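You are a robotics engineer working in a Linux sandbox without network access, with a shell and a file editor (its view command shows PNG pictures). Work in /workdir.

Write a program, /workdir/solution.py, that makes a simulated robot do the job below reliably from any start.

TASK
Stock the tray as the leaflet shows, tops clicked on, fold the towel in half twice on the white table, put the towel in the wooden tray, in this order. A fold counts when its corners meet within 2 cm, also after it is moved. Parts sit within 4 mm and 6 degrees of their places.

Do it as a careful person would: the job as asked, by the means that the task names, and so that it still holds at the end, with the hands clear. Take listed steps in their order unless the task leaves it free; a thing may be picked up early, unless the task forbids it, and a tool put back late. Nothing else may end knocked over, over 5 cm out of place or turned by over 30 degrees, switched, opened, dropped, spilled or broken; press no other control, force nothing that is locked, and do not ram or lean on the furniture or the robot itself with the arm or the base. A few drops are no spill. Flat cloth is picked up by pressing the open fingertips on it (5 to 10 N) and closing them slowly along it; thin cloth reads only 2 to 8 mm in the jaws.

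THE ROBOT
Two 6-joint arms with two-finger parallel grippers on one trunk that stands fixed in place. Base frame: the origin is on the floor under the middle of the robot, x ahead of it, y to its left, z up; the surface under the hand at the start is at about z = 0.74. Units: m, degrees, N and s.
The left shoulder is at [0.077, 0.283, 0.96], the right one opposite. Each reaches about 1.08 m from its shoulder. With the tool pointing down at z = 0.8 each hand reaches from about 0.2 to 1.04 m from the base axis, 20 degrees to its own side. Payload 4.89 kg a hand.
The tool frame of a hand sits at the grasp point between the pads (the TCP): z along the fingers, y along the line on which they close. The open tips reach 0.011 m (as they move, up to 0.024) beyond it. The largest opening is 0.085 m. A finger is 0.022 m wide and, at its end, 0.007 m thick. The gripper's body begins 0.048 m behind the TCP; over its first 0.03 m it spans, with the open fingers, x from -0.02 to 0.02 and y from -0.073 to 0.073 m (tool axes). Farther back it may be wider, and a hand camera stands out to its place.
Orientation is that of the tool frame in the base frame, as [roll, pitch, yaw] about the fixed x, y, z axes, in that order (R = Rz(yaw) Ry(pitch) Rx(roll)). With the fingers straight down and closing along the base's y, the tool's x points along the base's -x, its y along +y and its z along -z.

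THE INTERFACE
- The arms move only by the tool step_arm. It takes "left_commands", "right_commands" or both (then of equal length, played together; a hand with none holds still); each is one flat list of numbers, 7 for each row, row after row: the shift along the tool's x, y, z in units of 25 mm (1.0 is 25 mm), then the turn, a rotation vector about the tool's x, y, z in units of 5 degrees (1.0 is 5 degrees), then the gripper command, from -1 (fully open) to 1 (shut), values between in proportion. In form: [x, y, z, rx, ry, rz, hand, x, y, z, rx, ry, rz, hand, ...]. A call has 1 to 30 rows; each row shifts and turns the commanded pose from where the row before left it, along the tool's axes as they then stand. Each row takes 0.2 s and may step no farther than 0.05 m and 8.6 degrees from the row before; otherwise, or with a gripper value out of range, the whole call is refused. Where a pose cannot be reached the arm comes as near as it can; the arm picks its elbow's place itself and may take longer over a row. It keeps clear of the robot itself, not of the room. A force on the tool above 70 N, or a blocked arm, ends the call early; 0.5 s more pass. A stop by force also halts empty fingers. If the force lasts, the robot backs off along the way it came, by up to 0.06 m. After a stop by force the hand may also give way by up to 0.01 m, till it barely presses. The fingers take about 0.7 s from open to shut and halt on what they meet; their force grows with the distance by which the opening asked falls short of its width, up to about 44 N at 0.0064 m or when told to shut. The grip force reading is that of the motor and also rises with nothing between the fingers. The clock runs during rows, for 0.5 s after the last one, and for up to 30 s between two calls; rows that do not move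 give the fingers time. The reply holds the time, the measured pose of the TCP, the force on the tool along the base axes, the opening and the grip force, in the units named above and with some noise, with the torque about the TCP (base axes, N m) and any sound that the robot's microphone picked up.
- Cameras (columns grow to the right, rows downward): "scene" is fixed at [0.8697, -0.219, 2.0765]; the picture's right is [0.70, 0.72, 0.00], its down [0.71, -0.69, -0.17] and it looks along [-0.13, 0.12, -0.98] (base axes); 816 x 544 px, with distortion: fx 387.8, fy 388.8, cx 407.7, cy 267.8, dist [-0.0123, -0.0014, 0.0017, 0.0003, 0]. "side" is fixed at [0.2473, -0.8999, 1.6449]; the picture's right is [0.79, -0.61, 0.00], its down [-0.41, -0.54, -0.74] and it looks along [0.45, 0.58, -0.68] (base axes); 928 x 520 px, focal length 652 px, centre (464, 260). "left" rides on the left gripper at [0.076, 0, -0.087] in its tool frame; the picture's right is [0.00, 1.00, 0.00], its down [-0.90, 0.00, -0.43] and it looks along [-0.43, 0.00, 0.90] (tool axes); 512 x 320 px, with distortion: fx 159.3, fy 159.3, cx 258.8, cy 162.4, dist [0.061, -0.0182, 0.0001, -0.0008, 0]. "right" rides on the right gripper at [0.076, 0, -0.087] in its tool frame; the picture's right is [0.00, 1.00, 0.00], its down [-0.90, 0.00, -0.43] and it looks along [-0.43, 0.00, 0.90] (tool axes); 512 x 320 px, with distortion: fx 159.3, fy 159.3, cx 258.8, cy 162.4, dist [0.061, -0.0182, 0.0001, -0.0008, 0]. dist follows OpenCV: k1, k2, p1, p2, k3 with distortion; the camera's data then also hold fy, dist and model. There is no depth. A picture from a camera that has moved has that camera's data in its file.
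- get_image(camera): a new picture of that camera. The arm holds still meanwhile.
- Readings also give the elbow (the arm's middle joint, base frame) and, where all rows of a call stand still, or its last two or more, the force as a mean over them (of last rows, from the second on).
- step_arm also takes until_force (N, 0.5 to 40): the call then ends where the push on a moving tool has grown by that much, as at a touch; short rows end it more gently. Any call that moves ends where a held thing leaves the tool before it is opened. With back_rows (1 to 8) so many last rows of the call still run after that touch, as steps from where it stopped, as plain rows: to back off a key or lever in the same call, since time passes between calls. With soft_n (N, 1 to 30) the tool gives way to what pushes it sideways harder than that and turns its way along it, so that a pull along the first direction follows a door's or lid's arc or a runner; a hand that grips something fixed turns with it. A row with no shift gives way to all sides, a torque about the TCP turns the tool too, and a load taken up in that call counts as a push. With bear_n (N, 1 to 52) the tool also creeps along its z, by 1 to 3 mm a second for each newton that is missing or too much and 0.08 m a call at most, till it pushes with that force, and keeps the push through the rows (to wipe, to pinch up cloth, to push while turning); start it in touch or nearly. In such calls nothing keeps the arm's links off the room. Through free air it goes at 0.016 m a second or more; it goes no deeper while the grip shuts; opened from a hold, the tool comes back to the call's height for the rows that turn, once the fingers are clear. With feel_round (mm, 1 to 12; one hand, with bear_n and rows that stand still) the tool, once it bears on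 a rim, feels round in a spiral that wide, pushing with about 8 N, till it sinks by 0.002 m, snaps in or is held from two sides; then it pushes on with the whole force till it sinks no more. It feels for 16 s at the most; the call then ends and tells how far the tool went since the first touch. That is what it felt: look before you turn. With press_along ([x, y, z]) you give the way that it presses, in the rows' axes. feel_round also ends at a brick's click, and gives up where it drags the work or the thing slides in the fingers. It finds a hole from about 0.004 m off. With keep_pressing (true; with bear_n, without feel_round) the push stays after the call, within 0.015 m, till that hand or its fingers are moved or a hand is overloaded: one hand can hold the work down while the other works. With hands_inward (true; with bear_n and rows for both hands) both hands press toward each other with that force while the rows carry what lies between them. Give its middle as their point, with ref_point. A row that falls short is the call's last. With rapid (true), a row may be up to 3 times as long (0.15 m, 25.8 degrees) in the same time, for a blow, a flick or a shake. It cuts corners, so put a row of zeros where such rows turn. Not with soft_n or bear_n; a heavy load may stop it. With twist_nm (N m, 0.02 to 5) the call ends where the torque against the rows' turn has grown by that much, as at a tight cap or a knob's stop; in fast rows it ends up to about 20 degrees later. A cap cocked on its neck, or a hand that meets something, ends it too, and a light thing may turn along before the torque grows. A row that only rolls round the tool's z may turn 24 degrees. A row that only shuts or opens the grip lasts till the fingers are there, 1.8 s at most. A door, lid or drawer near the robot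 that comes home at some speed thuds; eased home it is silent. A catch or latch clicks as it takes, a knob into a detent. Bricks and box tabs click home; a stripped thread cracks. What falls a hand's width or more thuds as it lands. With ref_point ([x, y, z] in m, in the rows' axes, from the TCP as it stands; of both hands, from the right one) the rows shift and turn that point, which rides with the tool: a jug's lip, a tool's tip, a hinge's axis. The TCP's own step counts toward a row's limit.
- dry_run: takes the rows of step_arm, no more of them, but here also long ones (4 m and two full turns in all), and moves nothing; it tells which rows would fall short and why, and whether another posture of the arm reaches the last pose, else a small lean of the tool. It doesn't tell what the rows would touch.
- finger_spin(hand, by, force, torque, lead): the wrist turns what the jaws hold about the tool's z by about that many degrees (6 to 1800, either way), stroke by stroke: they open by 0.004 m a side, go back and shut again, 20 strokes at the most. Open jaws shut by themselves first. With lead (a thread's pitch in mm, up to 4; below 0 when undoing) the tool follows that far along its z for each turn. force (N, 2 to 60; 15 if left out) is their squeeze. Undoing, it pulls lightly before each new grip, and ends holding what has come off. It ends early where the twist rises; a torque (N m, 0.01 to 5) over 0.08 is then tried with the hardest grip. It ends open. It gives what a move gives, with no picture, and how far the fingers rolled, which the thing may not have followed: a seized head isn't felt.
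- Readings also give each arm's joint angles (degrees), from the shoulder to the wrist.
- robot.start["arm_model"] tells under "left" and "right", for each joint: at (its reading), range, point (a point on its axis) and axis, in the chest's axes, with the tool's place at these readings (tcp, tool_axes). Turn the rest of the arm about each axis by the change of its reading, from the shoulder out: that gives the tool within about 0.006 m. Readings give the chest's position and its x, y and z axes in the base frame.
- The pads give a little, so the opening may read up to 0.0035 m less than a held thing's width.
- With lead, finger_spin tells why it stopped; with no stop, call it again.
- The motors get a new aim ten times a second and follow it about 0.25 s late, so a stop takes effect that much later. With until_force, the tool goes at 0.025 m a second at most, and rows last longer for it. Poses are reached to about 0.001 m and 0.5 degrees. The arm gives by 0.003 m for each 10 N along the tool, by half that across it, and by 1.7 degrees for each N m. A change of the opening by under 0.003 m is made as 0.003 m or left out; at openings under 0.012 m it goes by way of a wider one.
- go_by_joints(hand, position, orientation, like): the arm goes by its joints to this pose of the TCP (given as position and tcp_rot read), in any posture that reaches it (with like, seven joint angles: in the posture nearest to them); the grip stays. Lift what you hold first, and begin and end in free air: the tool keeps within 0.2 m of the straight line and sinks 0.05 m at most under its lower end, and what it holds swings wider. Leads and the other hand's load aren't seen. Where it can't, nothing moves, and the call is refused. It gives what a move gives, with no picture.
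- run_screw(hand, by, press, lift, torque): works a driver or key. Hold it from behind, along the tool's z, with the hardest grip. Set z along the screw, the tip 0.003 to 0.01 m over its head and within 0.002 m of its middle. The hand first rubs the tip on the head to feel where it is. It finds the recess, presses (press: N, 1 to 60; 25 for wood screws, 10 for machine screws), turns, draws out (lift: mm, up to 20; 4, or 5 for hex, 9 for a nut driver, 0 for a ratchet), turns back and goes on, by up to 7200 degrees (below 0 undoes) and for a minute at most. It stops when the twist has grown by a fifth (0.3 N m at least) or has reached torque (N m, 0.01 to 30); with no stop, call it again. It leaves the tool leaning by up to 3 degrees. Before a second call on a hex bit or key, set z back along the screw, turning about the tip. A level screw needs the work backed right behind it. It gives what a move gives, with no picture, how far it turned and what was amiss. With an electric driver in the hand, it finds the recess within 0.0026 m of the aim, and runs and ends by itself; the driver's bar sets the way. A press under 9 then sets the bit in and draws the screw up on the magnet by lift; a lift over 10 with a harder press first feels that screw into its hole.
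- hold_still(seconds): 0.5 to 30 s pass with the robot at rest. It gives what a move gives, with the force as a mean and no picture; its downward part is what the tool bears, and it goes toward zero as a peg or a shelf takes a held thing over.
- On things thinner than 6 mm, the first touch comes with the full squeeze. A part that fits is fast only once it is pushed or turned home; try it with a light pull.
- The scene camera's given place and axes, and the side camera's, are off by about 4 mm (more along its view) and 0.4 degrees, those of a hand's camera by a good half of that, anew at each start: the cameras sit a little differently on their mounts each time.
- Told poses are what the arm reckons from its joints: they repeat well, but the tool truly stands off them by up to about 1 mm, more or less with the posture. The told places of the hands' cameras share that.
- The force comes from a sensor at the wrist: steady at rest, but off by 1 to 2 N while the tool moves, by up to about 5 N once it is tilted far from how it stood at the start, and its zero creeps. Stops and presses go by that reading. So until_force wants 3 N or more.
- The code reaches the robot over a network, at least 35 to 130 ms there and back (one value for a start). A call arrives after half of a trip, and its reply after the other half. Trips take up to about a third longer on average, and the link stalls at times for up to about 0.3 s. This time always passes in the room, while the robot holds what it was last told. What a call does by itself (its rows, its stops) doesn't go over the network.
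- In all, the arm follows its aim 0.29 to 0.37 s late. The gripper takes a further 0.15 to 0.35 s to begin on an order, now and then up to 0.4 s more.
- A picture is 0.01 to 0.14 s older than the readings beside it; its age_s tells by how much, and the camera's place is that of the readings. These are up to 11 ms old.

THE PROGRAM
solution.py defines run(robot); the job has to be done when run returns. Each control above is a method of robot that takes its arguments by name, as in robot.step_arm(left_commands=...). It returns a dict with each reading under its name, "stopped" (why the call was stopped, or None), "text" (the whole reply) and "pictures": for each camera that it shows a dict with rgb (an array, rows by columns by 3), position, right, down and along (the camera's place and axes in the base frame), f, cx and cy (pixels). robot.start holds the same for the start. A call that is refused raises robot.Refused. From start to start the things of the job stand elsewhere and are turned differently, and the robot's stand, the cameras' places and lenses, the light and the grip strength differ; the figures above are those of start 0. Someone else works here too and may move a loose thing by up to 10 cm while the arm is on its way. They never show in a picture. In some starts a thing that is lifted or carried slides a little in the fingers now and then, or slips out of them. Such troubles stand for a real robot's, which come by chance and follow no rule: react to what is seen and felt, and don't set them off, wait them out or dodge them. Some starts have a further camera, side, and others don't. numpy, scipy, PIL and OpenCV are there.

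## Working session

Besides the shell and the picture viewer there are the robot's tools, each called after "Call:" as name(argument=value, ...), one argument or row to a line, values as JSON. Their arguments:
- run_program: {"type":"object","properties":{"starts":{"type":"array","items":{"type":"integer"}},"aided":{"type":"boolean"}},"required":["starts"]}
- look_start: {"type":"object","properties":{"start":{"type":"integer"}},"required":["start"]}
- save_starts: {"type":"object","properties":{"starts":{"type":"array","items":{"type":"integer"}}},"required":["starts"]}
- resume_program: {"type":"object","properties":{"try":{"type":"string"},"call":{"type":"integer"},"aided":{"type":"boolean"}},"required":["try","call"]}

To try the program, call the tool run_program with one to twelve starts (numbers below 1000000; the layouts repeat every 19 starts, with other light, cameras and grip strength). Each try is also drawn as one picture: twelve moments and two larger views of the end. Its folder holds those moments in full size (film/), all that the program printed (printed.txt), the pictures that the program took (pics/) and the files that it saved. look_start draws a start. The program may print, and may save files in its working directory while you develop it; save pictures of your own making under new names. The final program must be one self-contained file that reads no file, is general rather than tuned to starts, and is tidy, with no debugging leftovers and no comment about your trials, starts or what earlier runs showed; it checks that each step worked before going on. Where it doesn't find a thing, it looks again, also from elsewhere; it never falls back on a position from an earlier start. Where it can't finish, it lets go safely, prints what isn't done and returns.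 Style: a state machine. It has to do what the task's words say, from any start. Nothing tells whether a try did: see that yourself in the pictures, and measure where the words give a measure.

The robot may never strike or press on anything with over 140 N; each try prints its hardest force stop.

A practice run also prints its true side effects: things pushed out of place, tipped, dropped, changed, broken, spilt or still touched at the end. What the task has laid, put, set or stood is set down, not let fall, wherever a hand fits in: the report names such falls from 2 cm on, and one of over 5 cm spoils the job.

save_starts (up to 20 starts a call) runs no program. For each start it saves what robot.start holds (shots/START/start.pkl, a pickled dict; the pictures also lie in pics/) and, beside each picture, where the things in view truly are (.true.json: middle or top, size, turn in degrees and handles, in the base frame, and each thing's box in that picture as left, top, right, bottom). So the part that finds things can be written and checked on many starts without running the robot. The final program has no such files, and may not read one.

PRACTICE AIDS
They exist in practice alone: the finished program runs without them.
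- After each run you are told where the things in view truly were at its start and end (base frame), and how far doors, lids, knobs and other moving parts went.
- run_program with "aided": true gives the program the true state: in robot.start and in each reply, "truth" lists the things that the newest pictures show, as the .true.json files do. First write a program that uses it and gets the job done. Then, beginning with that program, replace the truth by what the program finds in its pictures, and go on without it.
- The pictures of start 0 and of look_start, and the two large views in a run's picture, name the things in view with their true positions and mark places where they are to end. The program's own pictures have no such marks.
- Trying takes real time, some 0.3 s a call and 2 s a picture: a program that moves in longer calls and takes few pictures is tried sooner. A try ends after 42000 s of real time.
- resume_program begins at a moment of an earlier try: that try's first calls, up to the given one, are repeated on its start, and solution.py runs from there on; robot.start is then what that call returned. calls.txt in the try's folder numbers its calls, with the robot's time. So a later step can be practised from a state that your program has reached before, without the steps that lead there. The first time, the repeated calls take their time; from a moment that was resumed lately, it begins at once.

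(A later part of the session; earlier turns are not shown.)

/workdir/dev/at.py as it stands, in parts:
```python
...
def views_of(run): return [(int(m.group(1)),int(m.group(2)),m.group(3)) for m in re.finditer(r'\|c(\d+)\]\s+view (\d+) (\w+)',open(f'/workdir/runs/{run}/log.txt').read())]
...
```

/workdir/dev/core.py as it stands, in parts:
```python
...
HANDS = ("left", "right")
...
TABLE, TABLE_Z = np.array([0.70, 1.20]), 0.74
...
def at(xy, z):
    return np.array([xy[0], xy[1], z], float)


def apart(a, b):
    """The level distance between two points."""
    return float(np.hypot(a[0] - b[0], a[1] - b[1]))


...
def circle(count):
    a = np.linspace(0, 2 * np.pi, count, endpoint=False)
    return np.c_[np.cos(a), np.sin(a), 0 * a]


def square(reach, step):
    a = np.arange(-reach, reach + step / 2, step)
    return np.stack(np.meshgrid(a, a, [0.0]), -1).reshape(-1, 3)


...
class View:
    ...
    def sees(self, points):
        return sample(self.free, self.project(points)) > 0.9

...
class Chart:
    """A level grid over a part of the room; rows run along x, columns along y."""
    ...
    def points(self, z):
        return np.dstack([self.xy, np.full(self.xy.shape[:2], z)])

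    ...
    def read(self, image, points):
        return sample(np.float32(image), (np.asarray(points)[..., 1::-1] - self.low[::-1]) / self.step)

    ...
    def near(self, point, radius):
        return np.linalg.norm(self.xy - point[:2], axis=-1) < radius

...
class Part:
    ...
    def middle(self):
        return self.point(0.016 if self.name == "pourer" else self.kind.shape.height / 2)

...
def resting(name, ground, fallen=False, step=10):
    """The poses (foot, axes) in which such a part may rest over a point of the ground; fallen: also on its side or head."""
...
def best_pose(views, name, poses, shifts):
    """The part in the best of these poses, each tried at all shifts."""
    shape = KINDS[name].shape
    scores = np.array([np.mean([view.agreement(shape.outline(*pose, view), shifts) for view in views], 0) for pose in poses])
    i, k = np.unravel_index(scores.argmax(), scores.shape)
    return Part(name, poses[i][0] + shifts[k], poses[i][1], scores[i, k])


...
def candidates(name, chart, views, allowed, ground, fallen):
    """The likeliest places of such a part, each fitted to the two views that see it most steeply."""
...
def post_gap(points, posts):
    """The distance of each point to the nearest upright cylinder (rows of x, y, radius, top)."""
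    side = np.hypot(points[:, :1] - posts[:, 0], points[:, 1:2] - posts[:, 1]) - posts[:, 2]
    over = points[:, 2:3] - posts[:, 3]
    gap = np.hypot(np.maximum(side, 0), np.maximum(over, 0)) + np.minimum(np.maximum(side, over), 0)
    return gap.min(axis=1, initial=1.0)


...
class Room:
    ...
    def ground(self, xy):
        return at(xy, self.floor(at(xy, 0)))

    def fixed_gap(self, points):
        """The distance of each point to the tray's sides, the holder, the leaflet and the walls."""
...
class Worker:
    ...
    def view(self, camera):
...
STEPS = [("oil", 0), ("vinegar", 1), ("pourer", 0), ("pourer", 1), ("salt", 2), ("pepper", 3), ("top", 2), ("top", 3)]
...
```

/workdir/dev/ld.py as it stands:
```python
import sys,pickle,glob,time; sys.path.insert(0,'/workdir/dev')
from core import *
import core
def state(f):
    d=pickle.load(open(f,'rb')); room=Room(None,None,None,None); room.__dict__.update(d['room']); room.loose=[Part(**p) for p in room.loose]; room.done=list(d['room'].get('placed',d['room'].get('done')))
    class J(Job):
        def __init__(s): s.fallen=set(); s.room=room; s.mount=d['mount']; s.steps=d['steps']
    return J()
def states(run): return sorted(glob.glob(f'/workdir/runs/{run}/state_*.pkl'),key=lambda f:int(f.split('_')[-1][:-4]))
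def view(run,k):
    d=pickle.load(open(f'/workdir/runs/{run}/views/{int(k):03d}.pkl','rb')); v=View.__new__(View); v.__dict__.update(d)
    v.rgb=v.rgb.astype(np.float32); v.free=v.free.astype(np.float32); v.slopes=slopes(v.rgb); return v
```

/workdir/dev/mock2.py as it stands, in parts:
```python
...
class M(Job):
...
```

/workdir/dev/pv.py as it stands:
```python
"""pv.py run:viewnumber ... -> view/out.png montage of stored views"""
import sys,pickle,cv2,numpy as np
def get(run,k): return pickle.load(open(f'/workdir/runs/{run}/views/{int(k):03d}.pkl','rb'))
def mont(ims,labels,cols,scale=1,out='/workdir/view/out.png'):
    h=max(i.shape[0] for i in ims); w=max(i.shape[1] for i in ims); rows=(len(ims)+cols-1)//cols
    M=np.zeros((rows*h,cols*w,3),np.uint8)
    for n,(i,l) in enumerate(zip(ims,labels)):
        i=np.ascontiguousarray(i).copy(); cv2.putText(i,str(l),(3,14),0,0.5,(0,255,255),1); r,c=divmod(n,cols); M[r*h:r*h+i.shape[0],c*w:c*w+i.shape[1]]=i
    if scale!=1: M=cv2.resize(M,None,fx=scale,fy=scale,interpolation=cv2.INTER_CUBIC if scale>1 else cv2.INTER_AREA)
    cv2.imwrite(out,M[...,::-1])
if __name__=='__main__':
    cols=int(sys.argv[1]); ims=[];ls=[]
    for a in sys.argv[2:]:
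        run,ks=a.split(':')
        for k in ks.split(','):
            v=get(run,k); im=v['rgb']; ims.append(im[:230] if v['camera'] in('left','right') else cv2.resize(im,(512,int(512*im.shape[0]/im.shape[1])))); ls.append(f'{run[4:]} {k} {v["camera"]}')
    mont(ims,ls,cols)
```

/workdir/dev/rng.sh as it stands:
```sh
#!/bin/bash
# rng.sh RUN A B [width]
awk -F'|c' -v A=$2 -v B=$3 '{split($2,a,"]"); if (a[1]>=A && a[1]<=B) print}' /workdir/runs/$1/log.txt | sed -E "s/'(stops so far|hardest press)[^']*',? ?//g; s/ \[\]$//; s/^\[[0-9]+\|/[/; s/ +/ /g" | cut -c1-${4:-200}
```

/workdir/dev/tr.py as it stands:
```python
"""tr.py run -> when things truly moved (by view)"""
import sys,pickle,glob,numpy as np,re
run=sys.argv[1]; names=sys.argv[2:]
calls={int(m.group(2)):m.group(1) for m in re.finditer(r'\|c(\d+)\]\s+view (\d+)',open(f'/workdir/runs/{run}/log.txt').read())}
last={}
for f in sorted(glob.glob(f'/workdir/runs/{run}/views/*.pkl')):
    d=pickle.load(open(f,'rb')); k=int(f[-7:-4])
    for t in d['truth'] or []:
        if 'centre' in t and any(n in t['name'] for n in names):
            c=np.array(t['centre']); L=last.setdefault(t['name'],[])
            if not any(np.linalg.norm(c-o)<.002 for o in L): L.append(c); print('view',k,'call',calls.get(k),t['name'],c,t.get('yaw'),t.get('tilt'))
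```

```bash
cd /workdir && cat dev/mock.py; cat dev/mock2.py | head -80; cat dev/build.py
```

```text
"""kinematic check of the towel states in all layouts"""
import sys,glob,json,collections; sys.path.insert(0,'/workdir/dev')
from ld import *
from t_face import joints
def layout(i):
    T={t['name']+str('top' in t):t for f in glob.glob(f'/workdir/shots/{i}/pics/*.true.json') for t in json.load(open(f))['things']}
    x0,y0=T['white tableTrue']['top'][:2]; l=T.get('leafletFalse',{'centre':[x0+.123,y0-.105],'yaw':-90})
    room=Room(np.array([x0,y0]),np.array([x0-.165,y0-.295,0]),np.array([x0-.25,y0+.415,0]),np.array([*l['centre'][:2],l['yaw']+90]))
    room.done=list(STEPS)
    return room
REC=collections.defaultdict(list)
class MRig(Rig):
    def __init__(s,job): s.job=job; s.P=dict(PARKED); s.opening=dict.fromkeys(HANDS,OPEN); s.clicks=0
    def pose(s,h): return s.P[h]
    def width(s,h): return max(s.opening[h],.002)
    def play(s,paths,openings=None,**o):
        n=len(next(iter(paths.values()))); job=s.job
        for k in range(n):
            prev=dict(s.P)
            for h in paths: s.P[h]=paths[h][k]; s.opening[h]=float(np.broadcast_to((openings or {}).get(h,s.opening[h]),n)[k])
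            S={h:np.vstack([arms(h,s.P[h]),carried(hand_spheres(s.opening[h]),s.P[h])]) for h in HANDS}
            d=between(S['left'],S['right'])
            for h in paths:
                j=joints(h,s.P[h]); j0=joints(h,prev[h]); sp=S[h]; e=job.room.table[0]-.35
                posts=job.room.posts()
                tr=job.room.tray; pts=sp[:,:3]
                g=job.room.fixed_gap(pts)
                things=(np.minimum(g,post_gap(pts,posts))-sp[:,3]).min()
                body=np.r_[0:len(sp)-len(hand_spheres(0)),len(sp)-len(hand_spheres(0))+18:len(sp)]
                table=(np.hypot(np.maximum(e-pts[:,0],0),np.maximum(pts[:,2]-.74,0))-sp[:,3])[body].min()
                step=max(abs(a-b) for a,b in zip(j[:6],j0[:6]))
                REC[job.state,h].append((job.no,j[1],j[2],j[3],j[4],j[5],j[6],things*1000,table*1000,d*1000,step))
                if np.linalg.norm(s.P[h][0]-prev[h][0])>.05 or angle_between(s.P[h][1],prev[h][1])>8.6: print('ROW TOO LONG',job.state)
        job.time+=n*.2+.5
def arms(hand,pose):
    (p,R),side=pose,SIDE[hand]; base,flange=np.array([.06,.42*side,.96]),p-.242*R[:,2]; out=heading(azimuth(hand,flange)); across=np.array([-out[1],out[0],0.])
    link=unit(np.cross(R[:,2],across)); wrist=flange-.1*link; sh=np.radians(joints(hand,pose)[1])
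    J=np.array([base+.425*(np.sin(sh)*out+np.cos(sh)*UP),wrist+.127*side*across,wrist,flange]); J=np.vstack([np.linspace(*J[:2],6),J[2:]])
    return np.c_[J,np.full(len(J),.062)]
CNT=[0]
class FC:
    def __init__(s,v,p,reach=0): s.p=np.array(p)
    points=property(lambda s: s.p[:2]+np.random.uniform(-1,1,(900,2))*[.073,.11])
    def extreme(s,o): return s.p+[0,0,0]+np.random.rand()*1e-4
    def outline(s,o): return s.p.copy()
    def corner(s,o):
        CNT[0]+=1; return Corner(s.p.copy(),(.015,.039),100*(CNT[0] in (2,3)))
    def stacked(s,o): return Corner(s.p.copy(),(.015,.039),0)
    def uppermost(s,o,n,p): return Corner(np.array(n),p,0)
    def flattened(s,o,n,p): return n
core.Cloth=FC
class M(Job):
    def __init__(s,i,first):
        s.rig=MRig(s); s.room=layout(i); s.no=i; s.steps=[]; s.held=dict.fromkeys(HANDS); s.grips={}; s.lines={}; s.holder='left'; s.rounds=s.turns=s.folds=0; s.time=0; s.first=first; s.taken={}; s.tips=0
    def view(s,c): return None
    def stretch(s,most):
        gap=most-(.045 if s.state!='spread' else .1)
        more=(gap-apart(s.tip('left'),s.tip('right')))/2
        s.both({h:(s.rig.pose(h)[0]+more*SIDE[h]*LEFT,s.rig.pose(h)[1]) for h in HANDS}); s.lines={h:s.tip(h)[1] for h in HANDS}; return gap
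def go(i,first):
    CNT[0]=0; job=M(i,first); r=job.room
    core.towel_mask=lambda chart,v,z: chart.near(r.table+[-.2,.1 if first=='left' else -.1],.08)
    def le(views,top):
        job.tips+=len(views)>1
        return at(top,top[2]-(.25 if job.rounds<2 else .5)),list(np.random.rand(3))
    core.lowest_end=le
    state=job.stocked
    while state:
        job.state=state.__name__; state=state()
    return job.time
if __name__=='__main__':
    for i in ([int(a) for a in sys.argv[1:]] or [0,1,3,7,8,16,17,18]):
        for first in HANDS:
            try: t=go(i,first)
            except Trouble as e: print(i,first,e)
    print('time',t)
    for (st,h),r in REC.items():
        r=np.array(r); f=lambda k,m: f"{r[m(r[:,k]),k]:.0f}@{r[m(r[:,k]),0]:.0f}"; a,b=np.argmin,np.argmax
        print(f"{st:12} {h[0]} sh {f(1,a):7} el {f(2,a):6} {f(2,b):7} nod {f(3,a):6} {f(3,b):7} j5 {f(4,a):6} {f(4,b):7} roll {f(5,a):8} {f(5,b):7} d {f(6,a):7} things {f(7,a):7} table {f(8,a):7} arms {f(9,a):7} step {f(10,b)}")
"""stocking plans on stored inventories"""
import sys; sys.path.insert(0,'/workdir/dev')
from ld import *
import re
class MRig(Rig):
    def __init__(s,job): s.job=job; s.P=dict(PARKED); s.opening=dict.fromkeys(HANDS,OPEN); s.clicks=0; s.w={}
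    def pose(s,h): return s.P[h]
    def width(s,h): return s.opening[h] if s.opening[h]>0 else s.w.get(h,0)
    def play(s,paths,openings=None,**o):
        job=s.job; n=0
        if 'bear_n' in o: s.clicks+=1
        for h,p in paths.items():
            n=len(p)
            if job.held[h] and n>5 and 'until_force' not in o and 'bear_n' not in o:
                S=np.array([carried(job.held[h].spheres(),q) for q in p]); low=(S[...,2]-S[...,3]).min(1)-.74; xy=S[...,:2].mean(1)
                edge=(TABLE/2-np.abs(xy-job.room.table)).min(1); far=np.linalg.norm(xy-job.seat()[:2],axis=1)>.09
                g=min(job.room.gap(carried(job.bulk(h),q)) for q in p[2:])
                if far.any(): job.out.append(f"{job.held[h].name[:3]}{h[0].upper()} n{n} h{low[far].max()*1000:.0f}/{low[far].mean()*1000:.0f} e{edge[2:].min()*1000:.0f} g{g*1000:.0f}")
                job.paths.append((xy,low))
            s.P[h]=p[-1]; s.opening[h]=float(np.broadcast_to((openings or {}).get(h,s.opening[h]),n)[-1])
        job.time+=n*.2+.5
class M(Job):
    def __init__(s,st):
        s.rig=MRig(s); s.room=st.room; s.steps=list(st.steps); s.held=dict.fromkeys(HANDS); s.taken={}; s.fallen=set(); s.time=0; s.out=[]; s.clicks=0; s.paths=[]
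    def examine(s,hand,part,like,opening=OPEN):
        point = part.point(part.kind.telling) if part.upright or part.name == "pourer" else part.middle()
        for k in (1,0):
            pose=s.room.lookout(hand,point,turn(UP,-50*SIDE[hand]*k)@like,opening,.125+.02*k)
        s.travel(opening,**{hand:pose}); return True
    def in_well(s,part): s.travel(0.06, right=s.room.lookout("right", part.point(part.kind.telling), tool(90), 0.06)); return True
    def lower(s,h,pose): s.rig.P[h]=pose; return 0
    def shut_on(s,h,part,grasp): s.rig.w[h]=grasp.width; Job.shut_on(s,h,part,grasp)
_way=Room.way
def way(s,hand,a,b,sp):
    if sys._getframe(1).f_code.co_name=='low_way': J.out.append('FALLBACK')
    return _way(s,hand,a,b,sp)
Room.way=way
seen=set(); ims=[]
for d in sorted(glob.glob('/workdir/runs/012_start*'))+sorted(glob.glob('/workdir/runs/007_start*')):
    k=int(re.search(r'start(\d+)',d).group(1))
    if k in seen or sys.argv[1:] and str(k) not in sys.argv[1:]: continue
    seen.add(k); J=M(state(states(d.split('/')[-1])[0])); st=J.choose; t0=time.time(); r=J.room
    im=np.full((350,600,3),255,np.uint8); px=lambda p:tuple(int(v) for v in (300-(p[1]-r.table[1])*500,175-(p[0]-r.table[0])*500))
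    for x,y,rr,top in r.posts(): cv2.circle(im,px((x,y)),int(rr*500),(120,120,120),-1)
    ch=Chart(r.table-TABLE/2,r.table+TABLE/2,.004); P=ch.points(.75).reshape(-1,3)
    for p in P[r.fixed_gap(P)<.002]: cv2.circle(im,px(p),1,(60,120,180),-1)
    try:
        while st.__name__ not in('stocked','uncover'): 
            if st.__name__=='make_room': J.out.append('ROOM')
            st=st()
    except Trouble as e: J.out.append(f'TROUBLE {st.__name__} {e}')
    for xy,low in J.paths:
        for a,b,l in zip(xy,xy[1:],low): cv2.line(im,px(a),px(b),(0,int(max(0,200-l*3000)),int(min(255,l*4000))),2)
    cv2.putText(im,str(k),(5,20),0,.7,(0,0,0),2); cv2.rectangle(im,(0,0),(599,349),(0,0,0)); ims.append(im)
    print(k,st.__name__,f'{J.time:.0f}s cpu {time.time()-t0:.0f}',' | '.join(J.out),flush=True)
ims+= [ims[0]*0]*(-len(ims)%3); cv2.imwrite('/workdir/view/out.png',cv2.resize(np.vstack([np.hstack(ims[i:i+3]) for i in range(0,len(ims),3)]),None,fx=.8,fy=.8,interpolation=cv2.INTER_AREA))
import glob,sys,re
src=''.join(open(f).read() for f in sorted(glob.glob('/workdir/dev/src/*.py')))
open('/workdir/dev/core.py','w').write(src)
if 'final' not in sys.argv:
    states=sorted(set(re.findall(r'(?:return|else|=) self\.(\w+)(?=\n| if |,)',src))&set(re.findall(r'def (\w+)\(self\):',src)))
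    src+=f'\nSTATES={states}\n'+open('/workdir/dev/hooks.py').read()
    for f in sys.argv[1:]: src+=open(f).read()
    print(states)
open('/workdir/solution.py','w').write(src)
```

```bash
cd /workdir && dev/rng.sh 017_start5 155 260 330 | grep -v "view " | grep -v step_arm; python dev/tr.py 017_start5 salt pourer
```

```text
[309|c156] lower 2.4
[317|c160] STATE check [('pourer', 1)]
[317|c160] STATE choose [('salt', 2)]
[317|c160] STATE fetch [('salt', 2)]
[319|c162] examine left salt True [1024.1, 258.6, 740.0] dir 0 score 0.49 err [-0.9, 0.6, 0.0] tilt 0
[328|c166] STATE hand_over [('salt', 2)]
[334|c168] TROUBLE in hand_over a hand did not get where it should (stopped in row 7 (left hand): the held thing left the tool; the commanded pose is now the measured one)
[334|c168] STATE recover [('salt', 2)]
[335|c169] STATE survey [('salt', 2)]
[355|c188] inventory [('pepper', [830.6, 358.5], 0.82), ('top', [717.2, 346.5], 0.54), ('top', [928.0, 444.2], 0.44), ('salt', [601.3, 566.4], 0.46)] tray [ 0.7194 -0.2652 0.1951] table [0.8848 0.03 ] {'left': [1.9, 0.4, -0.4, 0.9, 0.9, -3.1], 'right': [0.9, 3.7, -4.4, 1.8, -3.4, 3.1], 'scene': [2.0, -0.4, -1.5, -1.5, 2.6, 4.6],
[355|c188] STATE choose [('salt', 2)]
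[355|c188] STATE fetch [('salt', 2)]
[387|c192] examine left salt True [601.8, 557.2, 760.0] dir -179 score 0.45 err [-393.2, 293.5, -10.0] tilt 0
[396|c196] TROUBLE in fetch the salt is not in the jaws
[396|c196] STATE recover [('salt', 2)]
[397|c197] STATE survey [('salt', 2)]
[417|c216] inventory [('pepper', [830.6, 358.4], 0.82), ('top', [717.0, 346.8], 0.5), ('top', [928.0, 444.2], 0.43), ('salt', [601.3, 568.0], 0.45)] tray [ 0.7194 -0.2652 0.1951] table [0.8848 0.03 ] {'left': [1.9, 0.4, -0.4, 0.9, 0.9, -3.1], 'right': [0.9, 3.7, -4.4, 1.8, -3.4, 3.1], 'scene': [2.0, -0.4, -1.5, -1.5, 2.6, 4.6], 
[417|c216] STATE choose [('salt', 2)]
[417|c216] STATE fetch [('salt', 2)]
[447|c220] examine left salt True [557.9, 564.0, 760.0] dir 93 score 0.46 err [-408.8, 330.9, -10.0] tilt 0
[458|c224] TROUBLE in fetch the salt is not in the jaws
[458|c224] STATE recover [('salt', 2)]
[460|c225] STATE survey [('salt', 2)]
[509|c246] examine left top True [927.0, 444.2, 740.0] dir 0 score 0.73 err [-1.0, 1.2, 0.5] tilt 0
[509|c246] inventory [('pepper', [830.8, 358.8], 0.82), ('top', [717.4, 346.5], 0.53), ('top', [927.0, 444.2], 0.73), ('salt', [601.4, 566.8], 0.42)] tray [ 0.7194 -0.2652 0.1951] table [0.8848 0.03 ] {'left': [1.9, 0.4, -0.4, 0.9, 0.9, -3.1], 'right': [0.9, 3.7, -4.4, 1.8, -3.4, 3.1], 'scene': [2.0, -0.4, -1.5, -1.5, 2.6, 4.6],
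[509|c246] STATE choose [('salt', 2)]
[509|c246] STATE fetch [('salt', 2)]
[515|c251] examine left salt True [601.3, 554.8, 760.0] dir -179 score 0.44 err [-393.6, 291.2, -10.0] tilt 0
[524|c255] TROUBLE in fetch the salt is not in the jaws
view 1 call 2 salt shaker [1.025 0.258 0.77 ] 67.0 0
view 1 call 2 pourer [0.616 0.203 0.75 ] -146.0 94
view 1 call 2 pourer [0.616 0.545 0.75 ] -176.0 94
view 3 call 6 pourer holder [0.634 0.445 0.75 ] -90.0 0
view 23 call 99 pourer [ 0.821 -0.167  0.862] -172.0 0
view 24 call 116 pourer [ 0.646 -0.041  0.75 ] -147.0 94
view 25 call 125 pourer [ 0.647 -0.045  0.75 ] -147.0 94
view 38 call 162 pourer [ 0.822 -0.232  0.862] -172.0 0
view 39 call 172 salt shaker [0.965 0.263 0.77 ] 49.0 0
```

```bash
cd /workdir && python dev/at.py 3 raw 017_start5:169,173,188 && cat dev/src/b_vision.py | sed -n 1,175p
```

```text
# ---------------------------------------------------------------- pictures

def sample(image, pixels):
    """Bilinear samples of an image at pixels (..., 2); zero outside."""
    flat = np.reshape(pixels, (-1, 2)).astype(np.float32)
    values = cv2.remap(image, np.resize(flat, (len(flat) // 512 + 1, 512, 2)), None, cv2.INTER_LINEAR)
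    return values.reshape(-1, *image.shape[2:])[:len(flat)].reshape(np.shape(pixels)[:-1] + image.shape[2:])


def slopes(rgb):
    smooth = cv2.GaussianBlur(np.float32(rgb @ [0.3, 0.4, 0.3]), (0, 0), 0.6)
    return np.dstack([cv2.Sobel(smooth, cv2.CV_32F, *d, scale=1 / 8) for d in ((1, 0), (0, 1))])


def table_white(rgb):
    """The colour of the lit table: that of the picture's bright, nearly grey pixels."""
    pixels = rgb[::3, ::3].reshape(-1, 3)
    grey = pixels[np.ptp(pixels, axis=1) <= 0.22 * pixels.max(axis=1)]
    level = grey.min(axis=1)
    return np.median(grey[level >= np.percentile(level, 75)], axis=0) + 1 if len(grey) else np.full(3, 200.0)


def tints(colours):
    """How much each colour, given as a share of the table's white, looks like each material."""
    r, g, b = np.moveaxis(colours, -1, 0)
    top = colours.max(axis=-1) + 0.03
    hue = (g - b) / (np.maximum(r - b, 0) + 0.02)
    return {"wood": ramp((r - b) / top, 0.2, 0.35) * ramp(hue, 0.2, 0.33) * ramp(hue, 0.95, 0.8),
            "towel": ramp((r - g) / top, 0.08, 0.18) * ramp(hue, 0.36, 0.24),
            "oil": ramp((g - b) / top, 0.15, 0.35) * ramp(hue, 0.8, 1.0),
            "vinegar": ramp((r - g) / top, 0.2, 0.35) * ramp(hue, 0.25, 0.1),
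            "black": ramp(top, 0.5, 0.3) * ramp(np.ptp(colours, axis=-1), 0.17, 0.09)}


class View:
    """A picture with its camera. mount: the camera's shift (m) and turn (rad) from where it is told to be."""

    def __init__(self, picture, mount):
        self.rgb = picture["rgb"].astype(np.float32)
        self.told = np.array(picture["position"]), np.array([picture[k] for k in ("right", "down", "along")])
        self.focal = np.array([picture["f"], picture.get("fy", picture["f"])])
        self.middle = np.array([picture["cx"], picture["cy"]])
        self.dist = np.zeros(5) if picture.get("dist") is None else np.array(picture["dist"], float)
        self.free = np.ones(self.rgb.shape[:2], np.float32)
        self.slopes, self.white = slopes(self.rgb), table_white(self.rgb)
        self.remount(mount)

    def remount(self, mount):
        position, axes = self.told
        self.position = position + mount[:3] @ axes
        self.axes = Rotation.from_rotvec(mount[3:]).as_matrix() @ axes

    def project(self, points):
        c = (points - self.position) @ self.axes.T
        x, y = (np.clip(c[..., k] / np.maximum(c[..., 2], 1e-3), -2, 2) for k in (0, 1))
        k1, k2, p1, p2, k3 = self.dist
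        r2 = np.minimum(x * x + y * y, 4.0)
        bulge = 1 + r2 * (k1 + r2 * (k2 + r2 * k3))
        bent = x * bulge + 2 * p1 * x * y + p2 * (r2 + 2 * x * x), y * bulge + 2 * p2 * x * y + p1 * (r2 + 2 * y * y)
        return np.stack(bent, -1) * self.focal + self.middle

    def rays(self, pixels):
        flat = (np.reshape(pixels, (-1, 1, 2)) - self.middle) / self.focal
        xy = cv2.undistortPoints(flat, np.eye(3), self.dist)[:, 0]
        return unit(np.c_[xy, np.ones(len(xy))] @ self.axes).reshape(*np.shape(pixels)[:-1], 3)

    def tinted(self, tint):
        """The view with no edges but those of what has this tint."""
        view = copy.copy(self)
        view.slopes = slopes(np.dstack([100 - 100 * tints(self.rgb / self.white)[tint]] * 3))
        return view

    def sees(self, points):
        return sample(self.free, self.project(points)) > 0.9

    def hide(self, spheres):
        """Marks what these spheres cover as unseen."""
        for *centre, radius in spheres:
            sight = centre - self.position
            if sight @ self.axes[2] > radius:
                rim = centre + radius * circle(14) @ frame(sight).T
                cv2.fillConvexPoly(self.free, np.round(self.project(rim)).astype(np.int32), 0.0)

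    def normals(self, points, tangents):
        pixels = self.project(points)
        return pixels, unit(self.project(points + 1e-4 * tangents) - pixels)[..., ::-1] * [1, -1]

    def agreement(self, outline, shifts):
        """How well an outline, moved by each shift, runs along the picture's edges (up to 1).

        An outline is its points, its tangents and the side on which it is lighter (zeros if that is not known)."""
        points, tangents, lighter = outline
        pixels, n = self.normals(points, tangents)
        sign = np.sign(((self.project(points + 1e-4 * lighter) - pixels) * n).sum(1)) * lighter.any(axis=1)
        pixels = self.project(points + shifts[:, None])
        free, g = sample(self.free, pixels), sample(self.slopes, pixels)
        across, along = g[..., 0] * n[:, 0] + g[..., 1] * n[:, 1], g[..., 0] * n[:, 1] - g[..., 1] * n[:, 0]
        power = across ** 2 + along ** 2
        score = np.where(sign, sign * across / (np.sqrt(power) + 6), 0.6 * (across ** 2 - along ** 2) / (power + 6))
        weight = np.where(sign, 2 / max(np.count_nonzero(sign), 12), 1 / max(np.sum(sign == 0), 30))
        return (score * free) @ weight / np.maximum(free @ weight, 0.7 * weight.sum() + 1e-9)

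    def nearest_edges(self, pixels, normals, reach):
        """Where, along each normal, the clearest edge lies, and how far it is to be trusted."""
        steps = np.arange(-reach - 1, reach + 1.01, 0.5)
        line = pixels[:, None] + normals[:, None] * steps[:, None]
        values = sample(self.rgb, line)
        values = (values[:, :-2] + 2 * values[:, 1:-1] + values[:, 2:]) / 4
        slope, offsets = np.linalg.norm(values[:, 2:] - values[:, :-2], axis=-1), steps[2:-2]
        k = np.clip(np.argmax(slope * np.exp(-0.5 * (offsets / reach) ** 2), axis=1), 1, len(offsets) - 2)
        a, b, c = (slope[np.arange(len(k)), k + j] for j in (-1, 0, 1))
        peak = offsets[k] + 0.5 * np.clip(0.5 * (c - a) / np.maximum(2 * b - a - c, 1e-3), -1, 1)
        return pixels + normals * peak[:, None], b / (b + 15) * (sample(self.free, line).min(axis=1) > 0.99)


def fit_outline(views, outline, start, spread, reaches=(4, 2.5, 2), mounted=False):
    """Fits parameters so that outline(parameters, view) lies on edges; returns them and the share that does.

    With mounted, the last six parameters are the mount of the views' camera."""
    def placed(x, view):
        if mounted:
            view.remount(x[-6:])
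        return outline(x, view)

    def misses(u):
        return np.concatenate([t * ((v.project(placed(start + u * spread, v)[0]) - q) * n).sum(1) for v, n, q, t in marks] + [0.3 * u])

    u = np.zeros(len(start))
    for reach in reaches:
        marks = []
        for view in views:
            pixels, normals = view.normals(*placed(start + u * spread, view)[:2])
            marks.append((view, normals, *view.nearest_edges(pixels, normals, reach)))
        u = least_squares(misses, u, loss="cauchy", f_scale=0.15 * reach, max_nfev=8).x
    trust = np.concatenate([mark[3] for mark in marks])
    return start + u * spread, trust[np.abs(misses(u)[:len(trust)]) < 0.6 * trust].sum() / (trust.sum() + 1)


def mean_under(image, mask):
    return cv2.filter2D(np.float32(image), -1, np.float32(mask / mask.sum()))


class Chart:
    """A level grid over a part of the room; rows run along x, columns along y."""

    def __init__(self, low, high, step):
        self.low, self.step = np.array(low[:2], float), step
        self.xy = np.stack(np.meshgrid(*[np.arange(a, b, step) for a, b in zip(self.low, high)], indexing="ij"), -1)

    def points(self, z):
        return np.dstack([self.xy, np.full(self.xy.shape[:2], z)])

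    def draw(self, view, z):
        """The view's colours, as shares of white, as they would lie at height z, and where it sees them."""
        pixels = view.project(self.points(z))
        return sample(view.rgb, pixels) / view.white, sample(view.free, pixels)

    def read(self, image, points):
        return sample(np.float32(image), (np.asarray(points)[..., 1::-1] - self.low[::-1]) / self.step)

    def kernel(self, reach):
        a = np.arange(-round(reach / self.step), round(reach / self.step) + 1) * self.step
        return np.stack(np.meshgrid(a, a, indexing="ij"), -1)

    def disc(self, radius):
        return np.uint8(np.linalg.norm(self.kernel(radius), axis=-1) <= radius)

    def around(self, image, outer, inner=-1.0):
        """The mean of the image over a disc or ring about each cell."""
        r = np.linalg.norm(self.kernel(outer), axis=-1)
        return mean_under(image, (r <= outer) & (r > inner))

    def near(self, point, radius):
```

View /workdir/view/out.png

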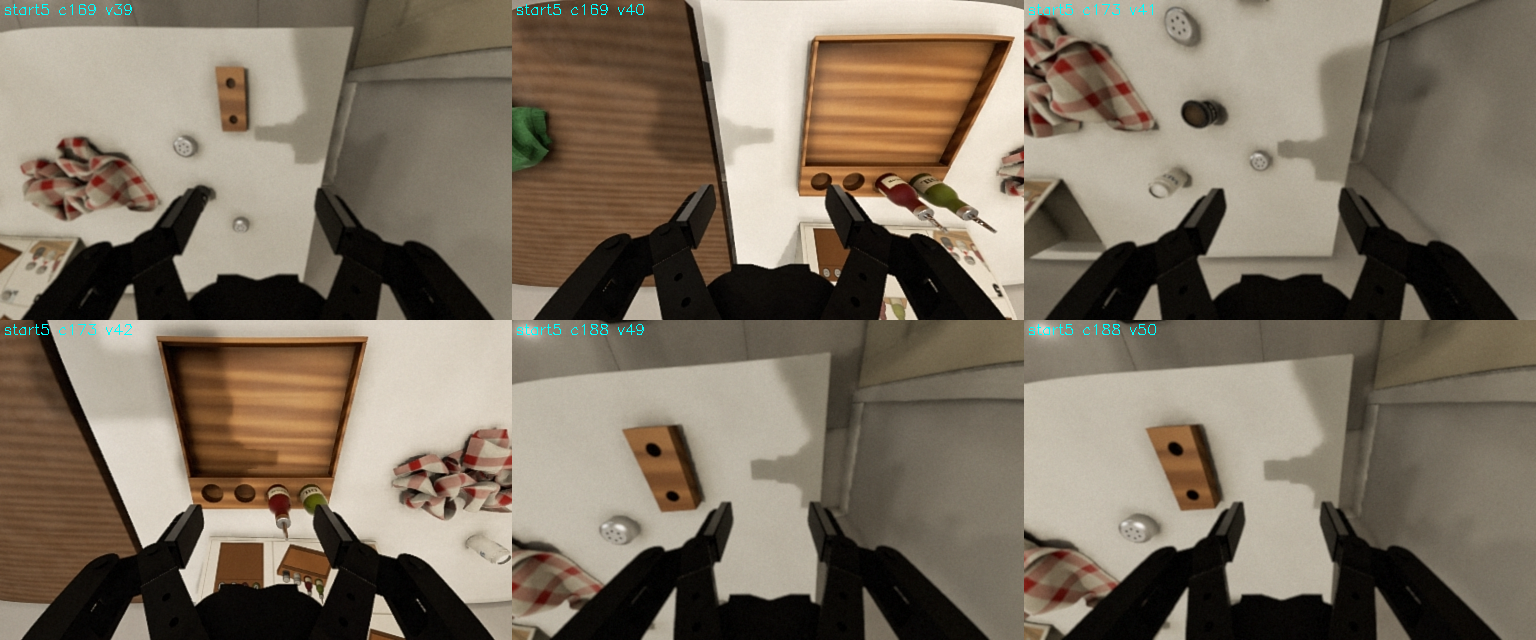

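```bash
cd /workdir && cat > /tmp/sc.py <<'E'
import sys,re; sys.path.insert(0,'/workdir/dev')
from at import *
def go(run,c0,c1,name):
    V=views_of(run); vs=[view(run,k) for cc,k,cam in V if c0<cc<=c1 and cam in HANDS]; J=state([s for s in states(run) if int(s.split('_')[-1][:-4])<=c0][-1]); room=J.room
    chart = Chart(room.table - TABLE / 2, room.table + TABLE / 2, 0.002)
    free = room.fixed_gap(chart.points(TABLE_Z + 0.01).reshape(-1, 3)).reshape(chart.xy.shape[:2]) > 0.002
    for p in room.loose:
        if p.name!=name: free&=~chart.near(p.middle(),.033)
    T=[t for v in vs for t in v.truth or [] if name in t['name']][:1]; print(run,'true',[(t['centre'],t['tilt']) for t in T])
    for p in candidates(name,chart,vs,free,room.ground,True)[:5]:
        xy=p.middle(); seeing = sorted((v for v in vs if v.sees(at(xy, 0.77) + 0.02 * circle(6)).all()), key=lambda v: apart(v.position, xy))
        print('  ',np.round(p.middle(),3),'lying' if p.lying else 'up',round(p.score,2),[round(float(best_pose([v],name,[(p.foot,p.axes)],square(.002,.001)).score),2) for v in seeing[:4]])
if __name__=='__main__':
    go('017_start5',169,188,'salt')
E
python /tmp/sc.py; grep -l "examine.*salt.*760.0\]" runs/*/log.txt; grep -h "examine.*\(salt\|oil\|vinegar\|pepper\).*7[56][0-9]\.[0-9]\] dir" runs/*/log.txt | cut -c1-150
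```

```text
017_start5 true [([0.965, 0.263, 0.77], 0)]
   [0.571 0.569 0.76 ] lying 0.46 [0.3, 0.46]
   [0.965 0.264 0.77 ] up 0.41 [0.48, 0.13, 0.35, 0.19]
   [0.865 0.459 0.76 ] lying 0.22 [0.34, 0.11, -0.23]
   [ 0.588 -0.534  0.77 ] up 0.08 [0.08, 0.0]
   [0.88  0.487 0.77 ] up 0.03 [0.04, 0.04, 0.02]
runs/013_start7/log.txt
runs/017_start5/log.txt
[111|78|c49]   examine left oil True [467.0, 485.1, 760.0] dir 87 score 0.56 err [0.9, 1.0, -1.0] tilt 90
[146|110|c60]   examine right oil True [478.2, -200.7, 760.0] dir 72 score 0.55 err [-0.1, 0.8, -1.0] tilt 90
[712|472|c227]   examine left pepper False [841.0, 639.5, 760.0] dir 1 score 0.31 err [149.0, 1004.2, -16.0] tilt 0
[716|475|c229]   examine right pepper False [491.6, -378.7, 766.0] dir 1 score 0.24 err [-200.4, -14.1, -10.0] tilt 0
[718|478|c231]   examine right pepper False [749.8, -581.8, 760.0] dir 180 score 0.22 err [-2.2, -217.8, -16.0] tilt 0
[725|485|c235]   examine left pepper False [411.6, 206.4, 760.0] dir -87 score 0.36 err [-308.7, 540.4, -16.0] tilt 0
[936|558|c271]   examine left pepper False [850.8, 639.3, 760.0] dir 1 score 0.30 err [158.8, 1004.0, -16.0] tilt 0
[939|561|c273]   examine right pepper False [491.3, -377.5, 766.0] dir -1 score 0.25 err [-200.7, -14.1, -10.0] tilt 0
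[942|564|c275]   examine right pepper False [731.2, -581.1, 760.0] dir -179 score 0.22 err [-20.8, -217.7, -16.0] tilt 0
[1143|638|c312]   examine right pepper False [490.8, -379.5, 766.0] dir 1 score 0.26 err [-201.2, -14.9, -10.0] tilt 0
[1145|640|c314]   examine right pepper False [672.1, -582.1, 760.0] dir 0 score 0.23 err [-19.9, -218.1, -16.0] tilt 0
[1149|645|c316]   examine left pepper False [826.6, 644.0, 760.0] dir -4 score 0.19 err [134.5, 1005.9, -16.0] tilt 0
[1156|653|c321]   examine left pepper False [412.1, 205.7, 760.0] dir -90 score 0.36 err [-310.0, 539.7, -16.0] tilt 0
[1432|719|c354]   examine right pepper False [491.2, -379.3, 766.0] dir 1 score 0.26 err [-200.8, -14.6, -10.0] tilt 0
[1435|722|c356]   examine left pepper False [627.4, 143.6, 760.0] dir 132 score 0.25 err [-114.6, 529.9, -16.0] tilt 0
[1438|724|c358]   examine right pepper False [730.4, -580.9, 760.0] dir -179 score 0.21 err [-21.6, -217.6, -16.0] tilt 0
[1440|726|c360]   examine right pepper False [570.8, -578.3, 760.0] dir -178 score 0.17 err [-181.2, -215.2, -16.0] tilt 0
[1475|754|c379]   examine left pepper False [627.7, 142.9, 760.0] dir 132 score 0.25 err [-114.4, 529.2, -16.0] tilt 0
[1478|757|c381]   examine right pepper False [491.0, -377.4, 766.0] dir -2 score 0.24 err [-201.0, -14.7, -10.0] tilt 0
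[1481|760|c383]   examine right pepper False [751.7, -582.5, 760.0] dir 180 score 0.23 err [-0.3, -218.5, -16.0] tilt 0
[1517|791|c405]   examine left pepper False [628.2, 143.3, 760.0] dir 133 score 0.25 err [-114.4, 529.2, -16.0] tilt 0
[1521|795|c408]   examine right pepper False [491.2, -379.7, 766.0] dir 2 score 0.25 err [-200.8, -14.4, -10.0] tilt 0
[1523|798|c410]   examine right pepper False [672.4, -582.5, 760.0] dir 1 score 0.22 err [-19.6, -217.8, -16.0] tilt 0
[1526|800|c412]   examine right pepper False [571.8, -576.0, 760.0] dir -176 score 0.17 err [-180.2, -214.1, -16.0] tilt 0
[1565|830|c431]   examine left pepper False [627.4, 143.8, 760.0] dir 132 score 0.25 err [-114.7, 530.1, -16.0] tilt 0
[1569|833|c433]   examine right pepper False [491.8, -379.5, 766.0] dir 1 score 0.25 err [-200.2, -14.8, -10.0] tilt 0
[1572|836|c435]   examine right pepper False [735.7, -581.5, 760.0] dir -179 score 0.21 err [-16.3, -218.1, -16.0] tilt 0
[1615|870|c457]   examine left pepper False [627.6, 143.2, 760.0] dir 132 score 0.25 err [-114.5, 529.5, -16.0] tilt 0
[1619|874|c459]   examine right pepper False [491.3, -379.1, 766.0] dir 1 score 0.25 err [-200.7, -14.4, -10.0] tilt 0
[1622|876|c461]   examine right pepper False [731.8, -581.8, 760.0] dir 180 score 0.23 err [-20.2, -217.8, -16.0] tilt 0
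[497|427|c213]   examine right pepper True [639.0, -64.8, 760.0] dir 96 score 0.71 err [-0.1, 0.0, -1.0] tilt 90
[562|485|c248]   examine left pepper False [564.8, 646.1, 760.0] dir -91 score 0.35 err [-255.6, 1031.1, -16.0] tilt 0
[565|488|c250]   examine right pepper False [591.2, -430.2, 766.0] dir 1 score 0.23 err [-198.8, -14.5, -10.0] tilt 0
[568|490|c252]   examine right pepper False [631.0, -619.1, 760.0] dir -87 score 0.18 err [-187.3, -234.1, -16.0] tilt 0
[769|566|c289]   examine left pepper False [565.4, 636.6, 760.0] dir -83 score 0.33 err [-250.7, 1021.8, -16.0] tilt 0
[774|570|c292]   examine right pepper False [590.8, -430.2, 766.0] dir 2 score 0.23 err [-199.2, -14.3, -10.0] tilt 0
[776|573|c294]   examine right pepper False [630.6, -636.9, 760.0] dir 168 score 0.19 err [-218.8, -215.7, -16.0] tilt 0
[778|575|c296]   examine left pepper False [769.3, 593.7, 760.0] dir -3 score 0.16 err [-20.8, 1007.3, -16.0] tilt 0
[976|650|c335]   examine left pepper False [562.9, 645.8, 760.0] dir -91 score 0.35 err [-257.5, 1030.8, -16.0] tilt 0
[982|655|c339]   examine left pepper False [705.0, 168.6, 760.0] dir -145 score 0.22 err [-139.6, 566.5, -16.0] tilt 0
[986|659|c342]   examine right pepper False [668.9, -633.1, 760.0] dir 179 score 0.21 err [-181.1, -217.5, -16.0] tilt 0
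[1212|733|c379]   examine left pepper False [578.8, 648.0, 760.0] dir -91 score 0.38 err [-241.6, 1033.0, -16.0] tilt 0
[1218|738|c383]   examine right pepper False [590.9, -429.3, 766.0] dir 0 score 0.23 err [-199.1, -14.3, -10.0] tilt 0
[1220|740|c385]   examine right pepper False [634.0, -619.1, 760.0] dir -88 score 0.17 err [-185.0, -234.1, -16.0] tilt 0
[1465|809|c423]   examine left pepper False [563.9, 586.3, 760.0] dir 91 score 0.40 err [-256.5, 1031.3, -16.0] tilt 0
[1471|814|c427]   examine right pepper False [590.6, -428.5, 766.0] dir -1 score 0.23 err [-199.4, -14.1, -10.0] tilt 0
[1474|816|c429]   examine right pepper False [668.9, -633.0, 760.0] dir 179 score 0.19 err [-181.1, -217.3, -16.0] tilt 0
[1514|850|c451]   examine right pepper False [849.0, -633.8, 760.0] dir 179 score 0.27 err [-1.0, -218.1, -16.0] tilt 0
[1516|852|c453]   examine right pepper False [671.2, -632.3, 760.0] dir 180 score 0.19 err [-178.8, -217.3, -16.0] tilt 0
[1564|894|c484]   examine left pepper False [595.7, 648.0, 760.0] dir -91 score 0.35 err [-224.7, 1033.0, -16.0] tilt 0
[1569|899|c487]   examine right pepper False [833.3, -633.6, 760.0] dir 179 score 0.25 err [-16.7, -217.9, -16.0] tilt 0
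[1571|901|c489]   examine right pepper False [670.2, -627.7, 760.0] dir -174 score 0.18 err [-179.6, -216.1, -16.0] tilt 0
[608|518|c255]   examine left salt True [699.0, 281.8, 760.0] dir -21 score 0.33 err [43.0, 190.0, -10.0] tilt 0
[611|521|c257]   examine left salt True [701.8, 284.4, 760.0] dir -23 score 0.34 err [45.4, 191.8, -10.0] tilt 0
[652|554|c274]   examine right salt True [715.7, -140.0, 760.0] dir -92 score 0.35 err [21.6, -234.0, -10.0] tilt 0
[738|620|c302]   examine left salt True [650.7, 52.9, 760.0] dir 5 score 0.41 err [-12.4, -8.4, -10.0] tilt 0
[435|387|c192]   examine left salt True [601.8, 557.2, 760.0] dir -179 score 0.45 err [-393.2, 293.5, -10.0] tilt 0
[505|447|c220]   examine left salt True [557.9, 564.0, 760.0] dir 93 score 0.46 err [-408.8, 330.9, -10.0] tilt 0
[580|515|c251]   examine left salt True [601.3, 554.8, 760.0] dir -179 score 0.44 err [-393.6, 291.2, -10.0] tilt 0
```

```bash
cd /workdir && python - <<'E'
s=open('dev/mock2.py').read()
head=s[:s.index('seen=set()')]
open('dev/mock3.py','w').write(head.replace('"""stocking plans on stored inventories"""','"""upside-down top, everywhere"""').replace("s.paths=[]","s.paths=[]; s.rubbed=False; s.uncovered=False")+'''
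rng=np.random.default_rng(1); runs=sys.argv[1:] or ['017_start7','017_start0','017_start9','017_start15','017_start18','017_start2']
for run in runs:
    for off in ([-.207,-.262],[-.2,-.05],[-.15,.25],[.05,.1],[-.25,-.35]):
        J=M(state(states(run)[0])); r=J.room; r.done=STEPS[:7]; J.steps=STEPS[7:]
        foot,axes=resting('top',r.ground(r.table+off),True)[-1]; r.loose=[Part('top',foot,axes)]; st=J.choose; t0=time.time(); seq=[]
        if post_gap(at(foot,TABLE_Z)[None],r.towel)<.03: continue
        try:
            while st.__name__ not in('stocked','uncover'): seq.append(st.__name__[:4]); st=st()
        except Trouble as e: J.out.append(f'TROUBLE {st.__name__} {e}')
        print(run[4:],off,' '.join(seq),f'cpu {time.time()-t0:.0f}',' | '.join(J.out),flush=True)
''')
E
timeout 550 python dev/mock3.py 017_start7 017_start0 017_start15
```

```text
start7 [-0.207, -0.262] choo fetc turn hand cpu 3 topL n69 h374/85 e-231 g13 | FALLBACK | topL n34 h371/310 e-199 g106 | FALLBACK | TROUBLE hand_over no clear way for the right hand
start7 [0.05, 0.1] choo fetc turn hand cpu 2 topL n28 h256/122 e102 g15 | FALLBACK | TROUBLE hand_over no clear way for the right hand
start7 [-0.25, -0.35] choo fetc turn hand choo pick fit chec choo cpu 3 topL n73 h373/81 e-232 g15 | FALLBACK | topL n45 h370/312 e-211 g154 | topR n38 h222/86 e102 g25 | topR n24 h41/24 e140 g15
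start0 [-0.207, -0.262] choo fetc turn hand choo pick fit chec choo cpu 3 topL n58 h381/97 e-24 g15 | topL n44 h375/154 e19 g15 | FALLBACK | topR n72 h227/114 e110 g14 | topR n24 h41/23 e140 g15
start0 [-0.2, -0.05] choo fetc turn hand choo pick fit chec choo cpu 3 topL n50 h381/108 e-24 g25 | topL n44 h375/154 e19 g15 | FALLBACK | topR n72 h227/114 e110 g14 | topR n24 h41/23 e140 g15
start0 [0.05, 0.1] choo fetc turn hand choo pick fit chec choo cpu 3 topL n40 h381/132 e-24 g60 | topL n44 h375/154 e19 g15 | FALLBACK | topR n72 h227/114 e110 g14 | topR n24 h41/23 e140 g15
start0 [-0.25, -0.35] choo fetc turn hand choo pick fit chec choo cpu 2 topL n62 h374/90 e-29 g15 | FALLBACK | topL n34 h371/311 e-15 g149 | topR n33 h224/73 e110 g20 | topR n24 h41/23 e140 g15
start15 [-0.207, -0.262] choo fetc turn hand cpu 3 topL n65 h374/86 e-180 g15 | FALLBACK | topL n34 h371/310 e-153 g133 | FALLBACK | TROUBLE hand_over no clear way for the right hand
start15 [-0.2, -0.05] choo fetc turn hand cpu 3 topL n54 h381/101 e-175 g21 | FALLBACK | topL n30 h376/312 e-145 g160 | FALLBACK | TROUBLE hand_over no clear way for the right hand
start15 [0.05, 0.1] choo fetc turn hand cpu 4 topL n102 h256/106 e98 g2 | FALLBACK | TROUBLE hand_over no clear way for the right hand
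start15 [-0.25, -0.35] choo fetc turn hand choo pick fit chec choo cpu 2 topL n69 h373/82 e-181 g15 | topL n62 h368/109 e-135 g15 | topR n39 h222/87 e108 g22 | topR n25 h41/23 e140 g14
```

```bash
cd /workdir && dev/rng.sh 017_start8 545 580 520 | grep -v "view " | cut -c1-470
```

```text
[1098|c545] step_arm 5 {'bear_n': 4} L [574.2, 269.6, 765.8] F[-0.1, -0.2, 3.2] w0.0 R [501.5, 47.5, 765.1] F[0.1, -0.7, 4.4] w0.0 
[1100|c546] step_arm 16 {'bear_n': 4} L [423.9, 182.6, 765.9] F[0.4, -0.4, 0.7] w0.0 R [422.5, -45.7, 765.4] F[2.1, 0.8, 6.3] w0.0 
[1104|c547] step_arm 6 L [442.6, 237.8, 940.2] F[-0.2, -0.2, 0.7] w0.0 R [443.3, -103.0, 936.9] F[-0.6, 0.1, -0.5] w0.0 
[1106|c549] flattened 135 [367, 200, 741] near [369, 206, 741] c2 err [-3, -1, 7]
[1106|c549] flattened 225 [378, -91, 741] near [376, -90, 741] c3 err [0, -2, 0]
[1106|c550] step_arm 5 L [423.4, 170.5, 777.2] F[0.1, -0.3, 0.9] w0.0 R [434.1, -60.8, 778.0] F[0.0, -0.3, 0.1] w0.0 
[1108|c551] step_arm 8 {'until_force': 3} L [423.6, 170.3, 765.6] F[0.1, -0.3, 1.2] w0.0 R [433.9, -61.0, 765.6] F[-0.1, -0.4, 0.1] w0.0 
[1110|c552] step_arm 5 {'bear_n': 4} L [423.1, 169.9, 765.3] F[0.7, 0.2, 3.8] w0.0 R [434.1, -61.0, 765.3] F[-0.5, -0.1, 4.1] w0.0 
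[1111|c553] step_arm 3 {'bear_n': 4} L [424.1, 182.4, 765.4] F[-0.1, -1.7, 8.4] w0.0 R [423.1, -49.1, 765.3] F[0.6, -0.4, 0.6] w0.0 
[1113|c554] step_arm 6 L [443.6, 236.1, 938.1] F[-0.3, -0.3, 0.9] w0.0 R [443.5, -101.8, 939.6] F[-0.6, 0.3, -0.2] w0.0 
[1114|c556] flattened 135 [370, 214, 741] near [369, 216, 741] c2 err [-2, -1, 4]
[1114|c556] flattened 225 [367, -77, 741] near [366, -80, 741] c3 err [0, 0, 6]
[1114|c557] step_arm 15 L [378.3, 195.4, 765.7] F[0.6, -1.0, 0.3] w84.7 R [378.8, -58.4, 765.9] F[0.7, -0.8, -0.5] w84.7 
[1118|c558] step_arm 7 L [378.9, 195.4, 746.5] F[0.7, -0.9, 0.1] w84.7 R [379.3, -58.0, 739.8] F[1.0, -0.8, -0.7] w84.7 ["left hand out of reach, approached as far as the arm can: row 4 (row 4: the arm would meet the robot's body; short by 0.007 m and 2.0 degrees)"]
[1120|c559] step_arm 22 {'until_force': 4} L [380.1, 195.5, 746.2] F[1.0, -0.9, 0.0] w84.7 R [406.5, -58.9, 741.3] F[0.7, -1.0, -0.5] w84.7 
[1125|c560] step_arm 11 L [380.2, 195.3, 747.4] F[0.8, -1.2, -0.2] w84.7 R [406.1, -58.9, 745.4] F[0.9, -1.1, -1.1] w84.7 ["left hand out of reach, approached as far as the arm can: row 1 (row 1: the arm would meet the robot's body; short by 0.004 m and 1.0 degrees)"]
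[1126|c560] STATE regroup
[1126|c561] step_arm 1 R [392.7, -60.4, 742.2] F[-38.9, -6.2, -0.9] w52.1 
[1127|c562] step_arm 9 L [374.5, 195.2, 761.8] F[-33.1, 0.1, 7.0] w5.5 R [387.9, -60.6, 755.1] F[-4.0, -0.8, -3.2] w40.8 ["left hand out of reach, approached as far as the arm can: row 1 (row 1: the arm would meet the robot's body; short by 0.01 m and 0.0 degrees)", 'stopped in row 2 (right hand): the held thing left the tool; the commanded pose is now the measured one']
[1129|c562] STATE hang
[1129|c563] step_arm 30 L [373.8, 195.2, 762.4] F[-26.7, -0.1, 7.2] w2.9 R [389.8, -60.0, 778.6] F[0.9, -0.8, -0.8] w84.7 ["left hand out of reach, approached as far as the arm can: row 1 (row 1: the arm would meet the robot's body; short by 0.027 m and 0.0 degrees)"]
[1131|c564] step_arm 6 L [389.1, 114.0, 781.2] F[0.8, -0.8, 0.0] w2.4 R [412.2, -30.5, 770.6] F[-12.4, -4.2, -0.5] w85.7 
[1133|c565] TRUE [[149,-151,7],[128,109,7],[15,56,19],[-1,-82,12]] L:c2[16, -1, -5]
[1133|c565] STATE take_tip
[1133|c566] TROUBLE in take_tip the end of the hanging towel is out of reach
[1133|c566] TROUBLE in take_tip the end of the hanging towel is out of reach
[1133|c567] step_arm 30 L [399.5, 112.7, 1329.2] F[0.8, -1.2, -0.3] w2.4 
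[1140|c568] step_arm 24 L [583.3, 69.2, 1329.7] F[-0.1, -1.0, 0.5] w2.4 
[1145|c569] step_arm 29 L [584.6, 68.8, 850.5] F[-0.1, 0.0, 1.2] w2.4 
[1152|c570] step_arm 1 L [584.0, 68.2, 851.0] F[-0.2, 0.0, 0.7] w49.9 
[1153|c571] step_arm 2 L [584.3, 69.3, 911.4] F[-0.3, -0.2, 0.4] w49.9 
[1154|c572] step_arm 11 L [360.9, 418.7, 1149.7] F[-0.3, -0.2, 0.6] w85.2 
```

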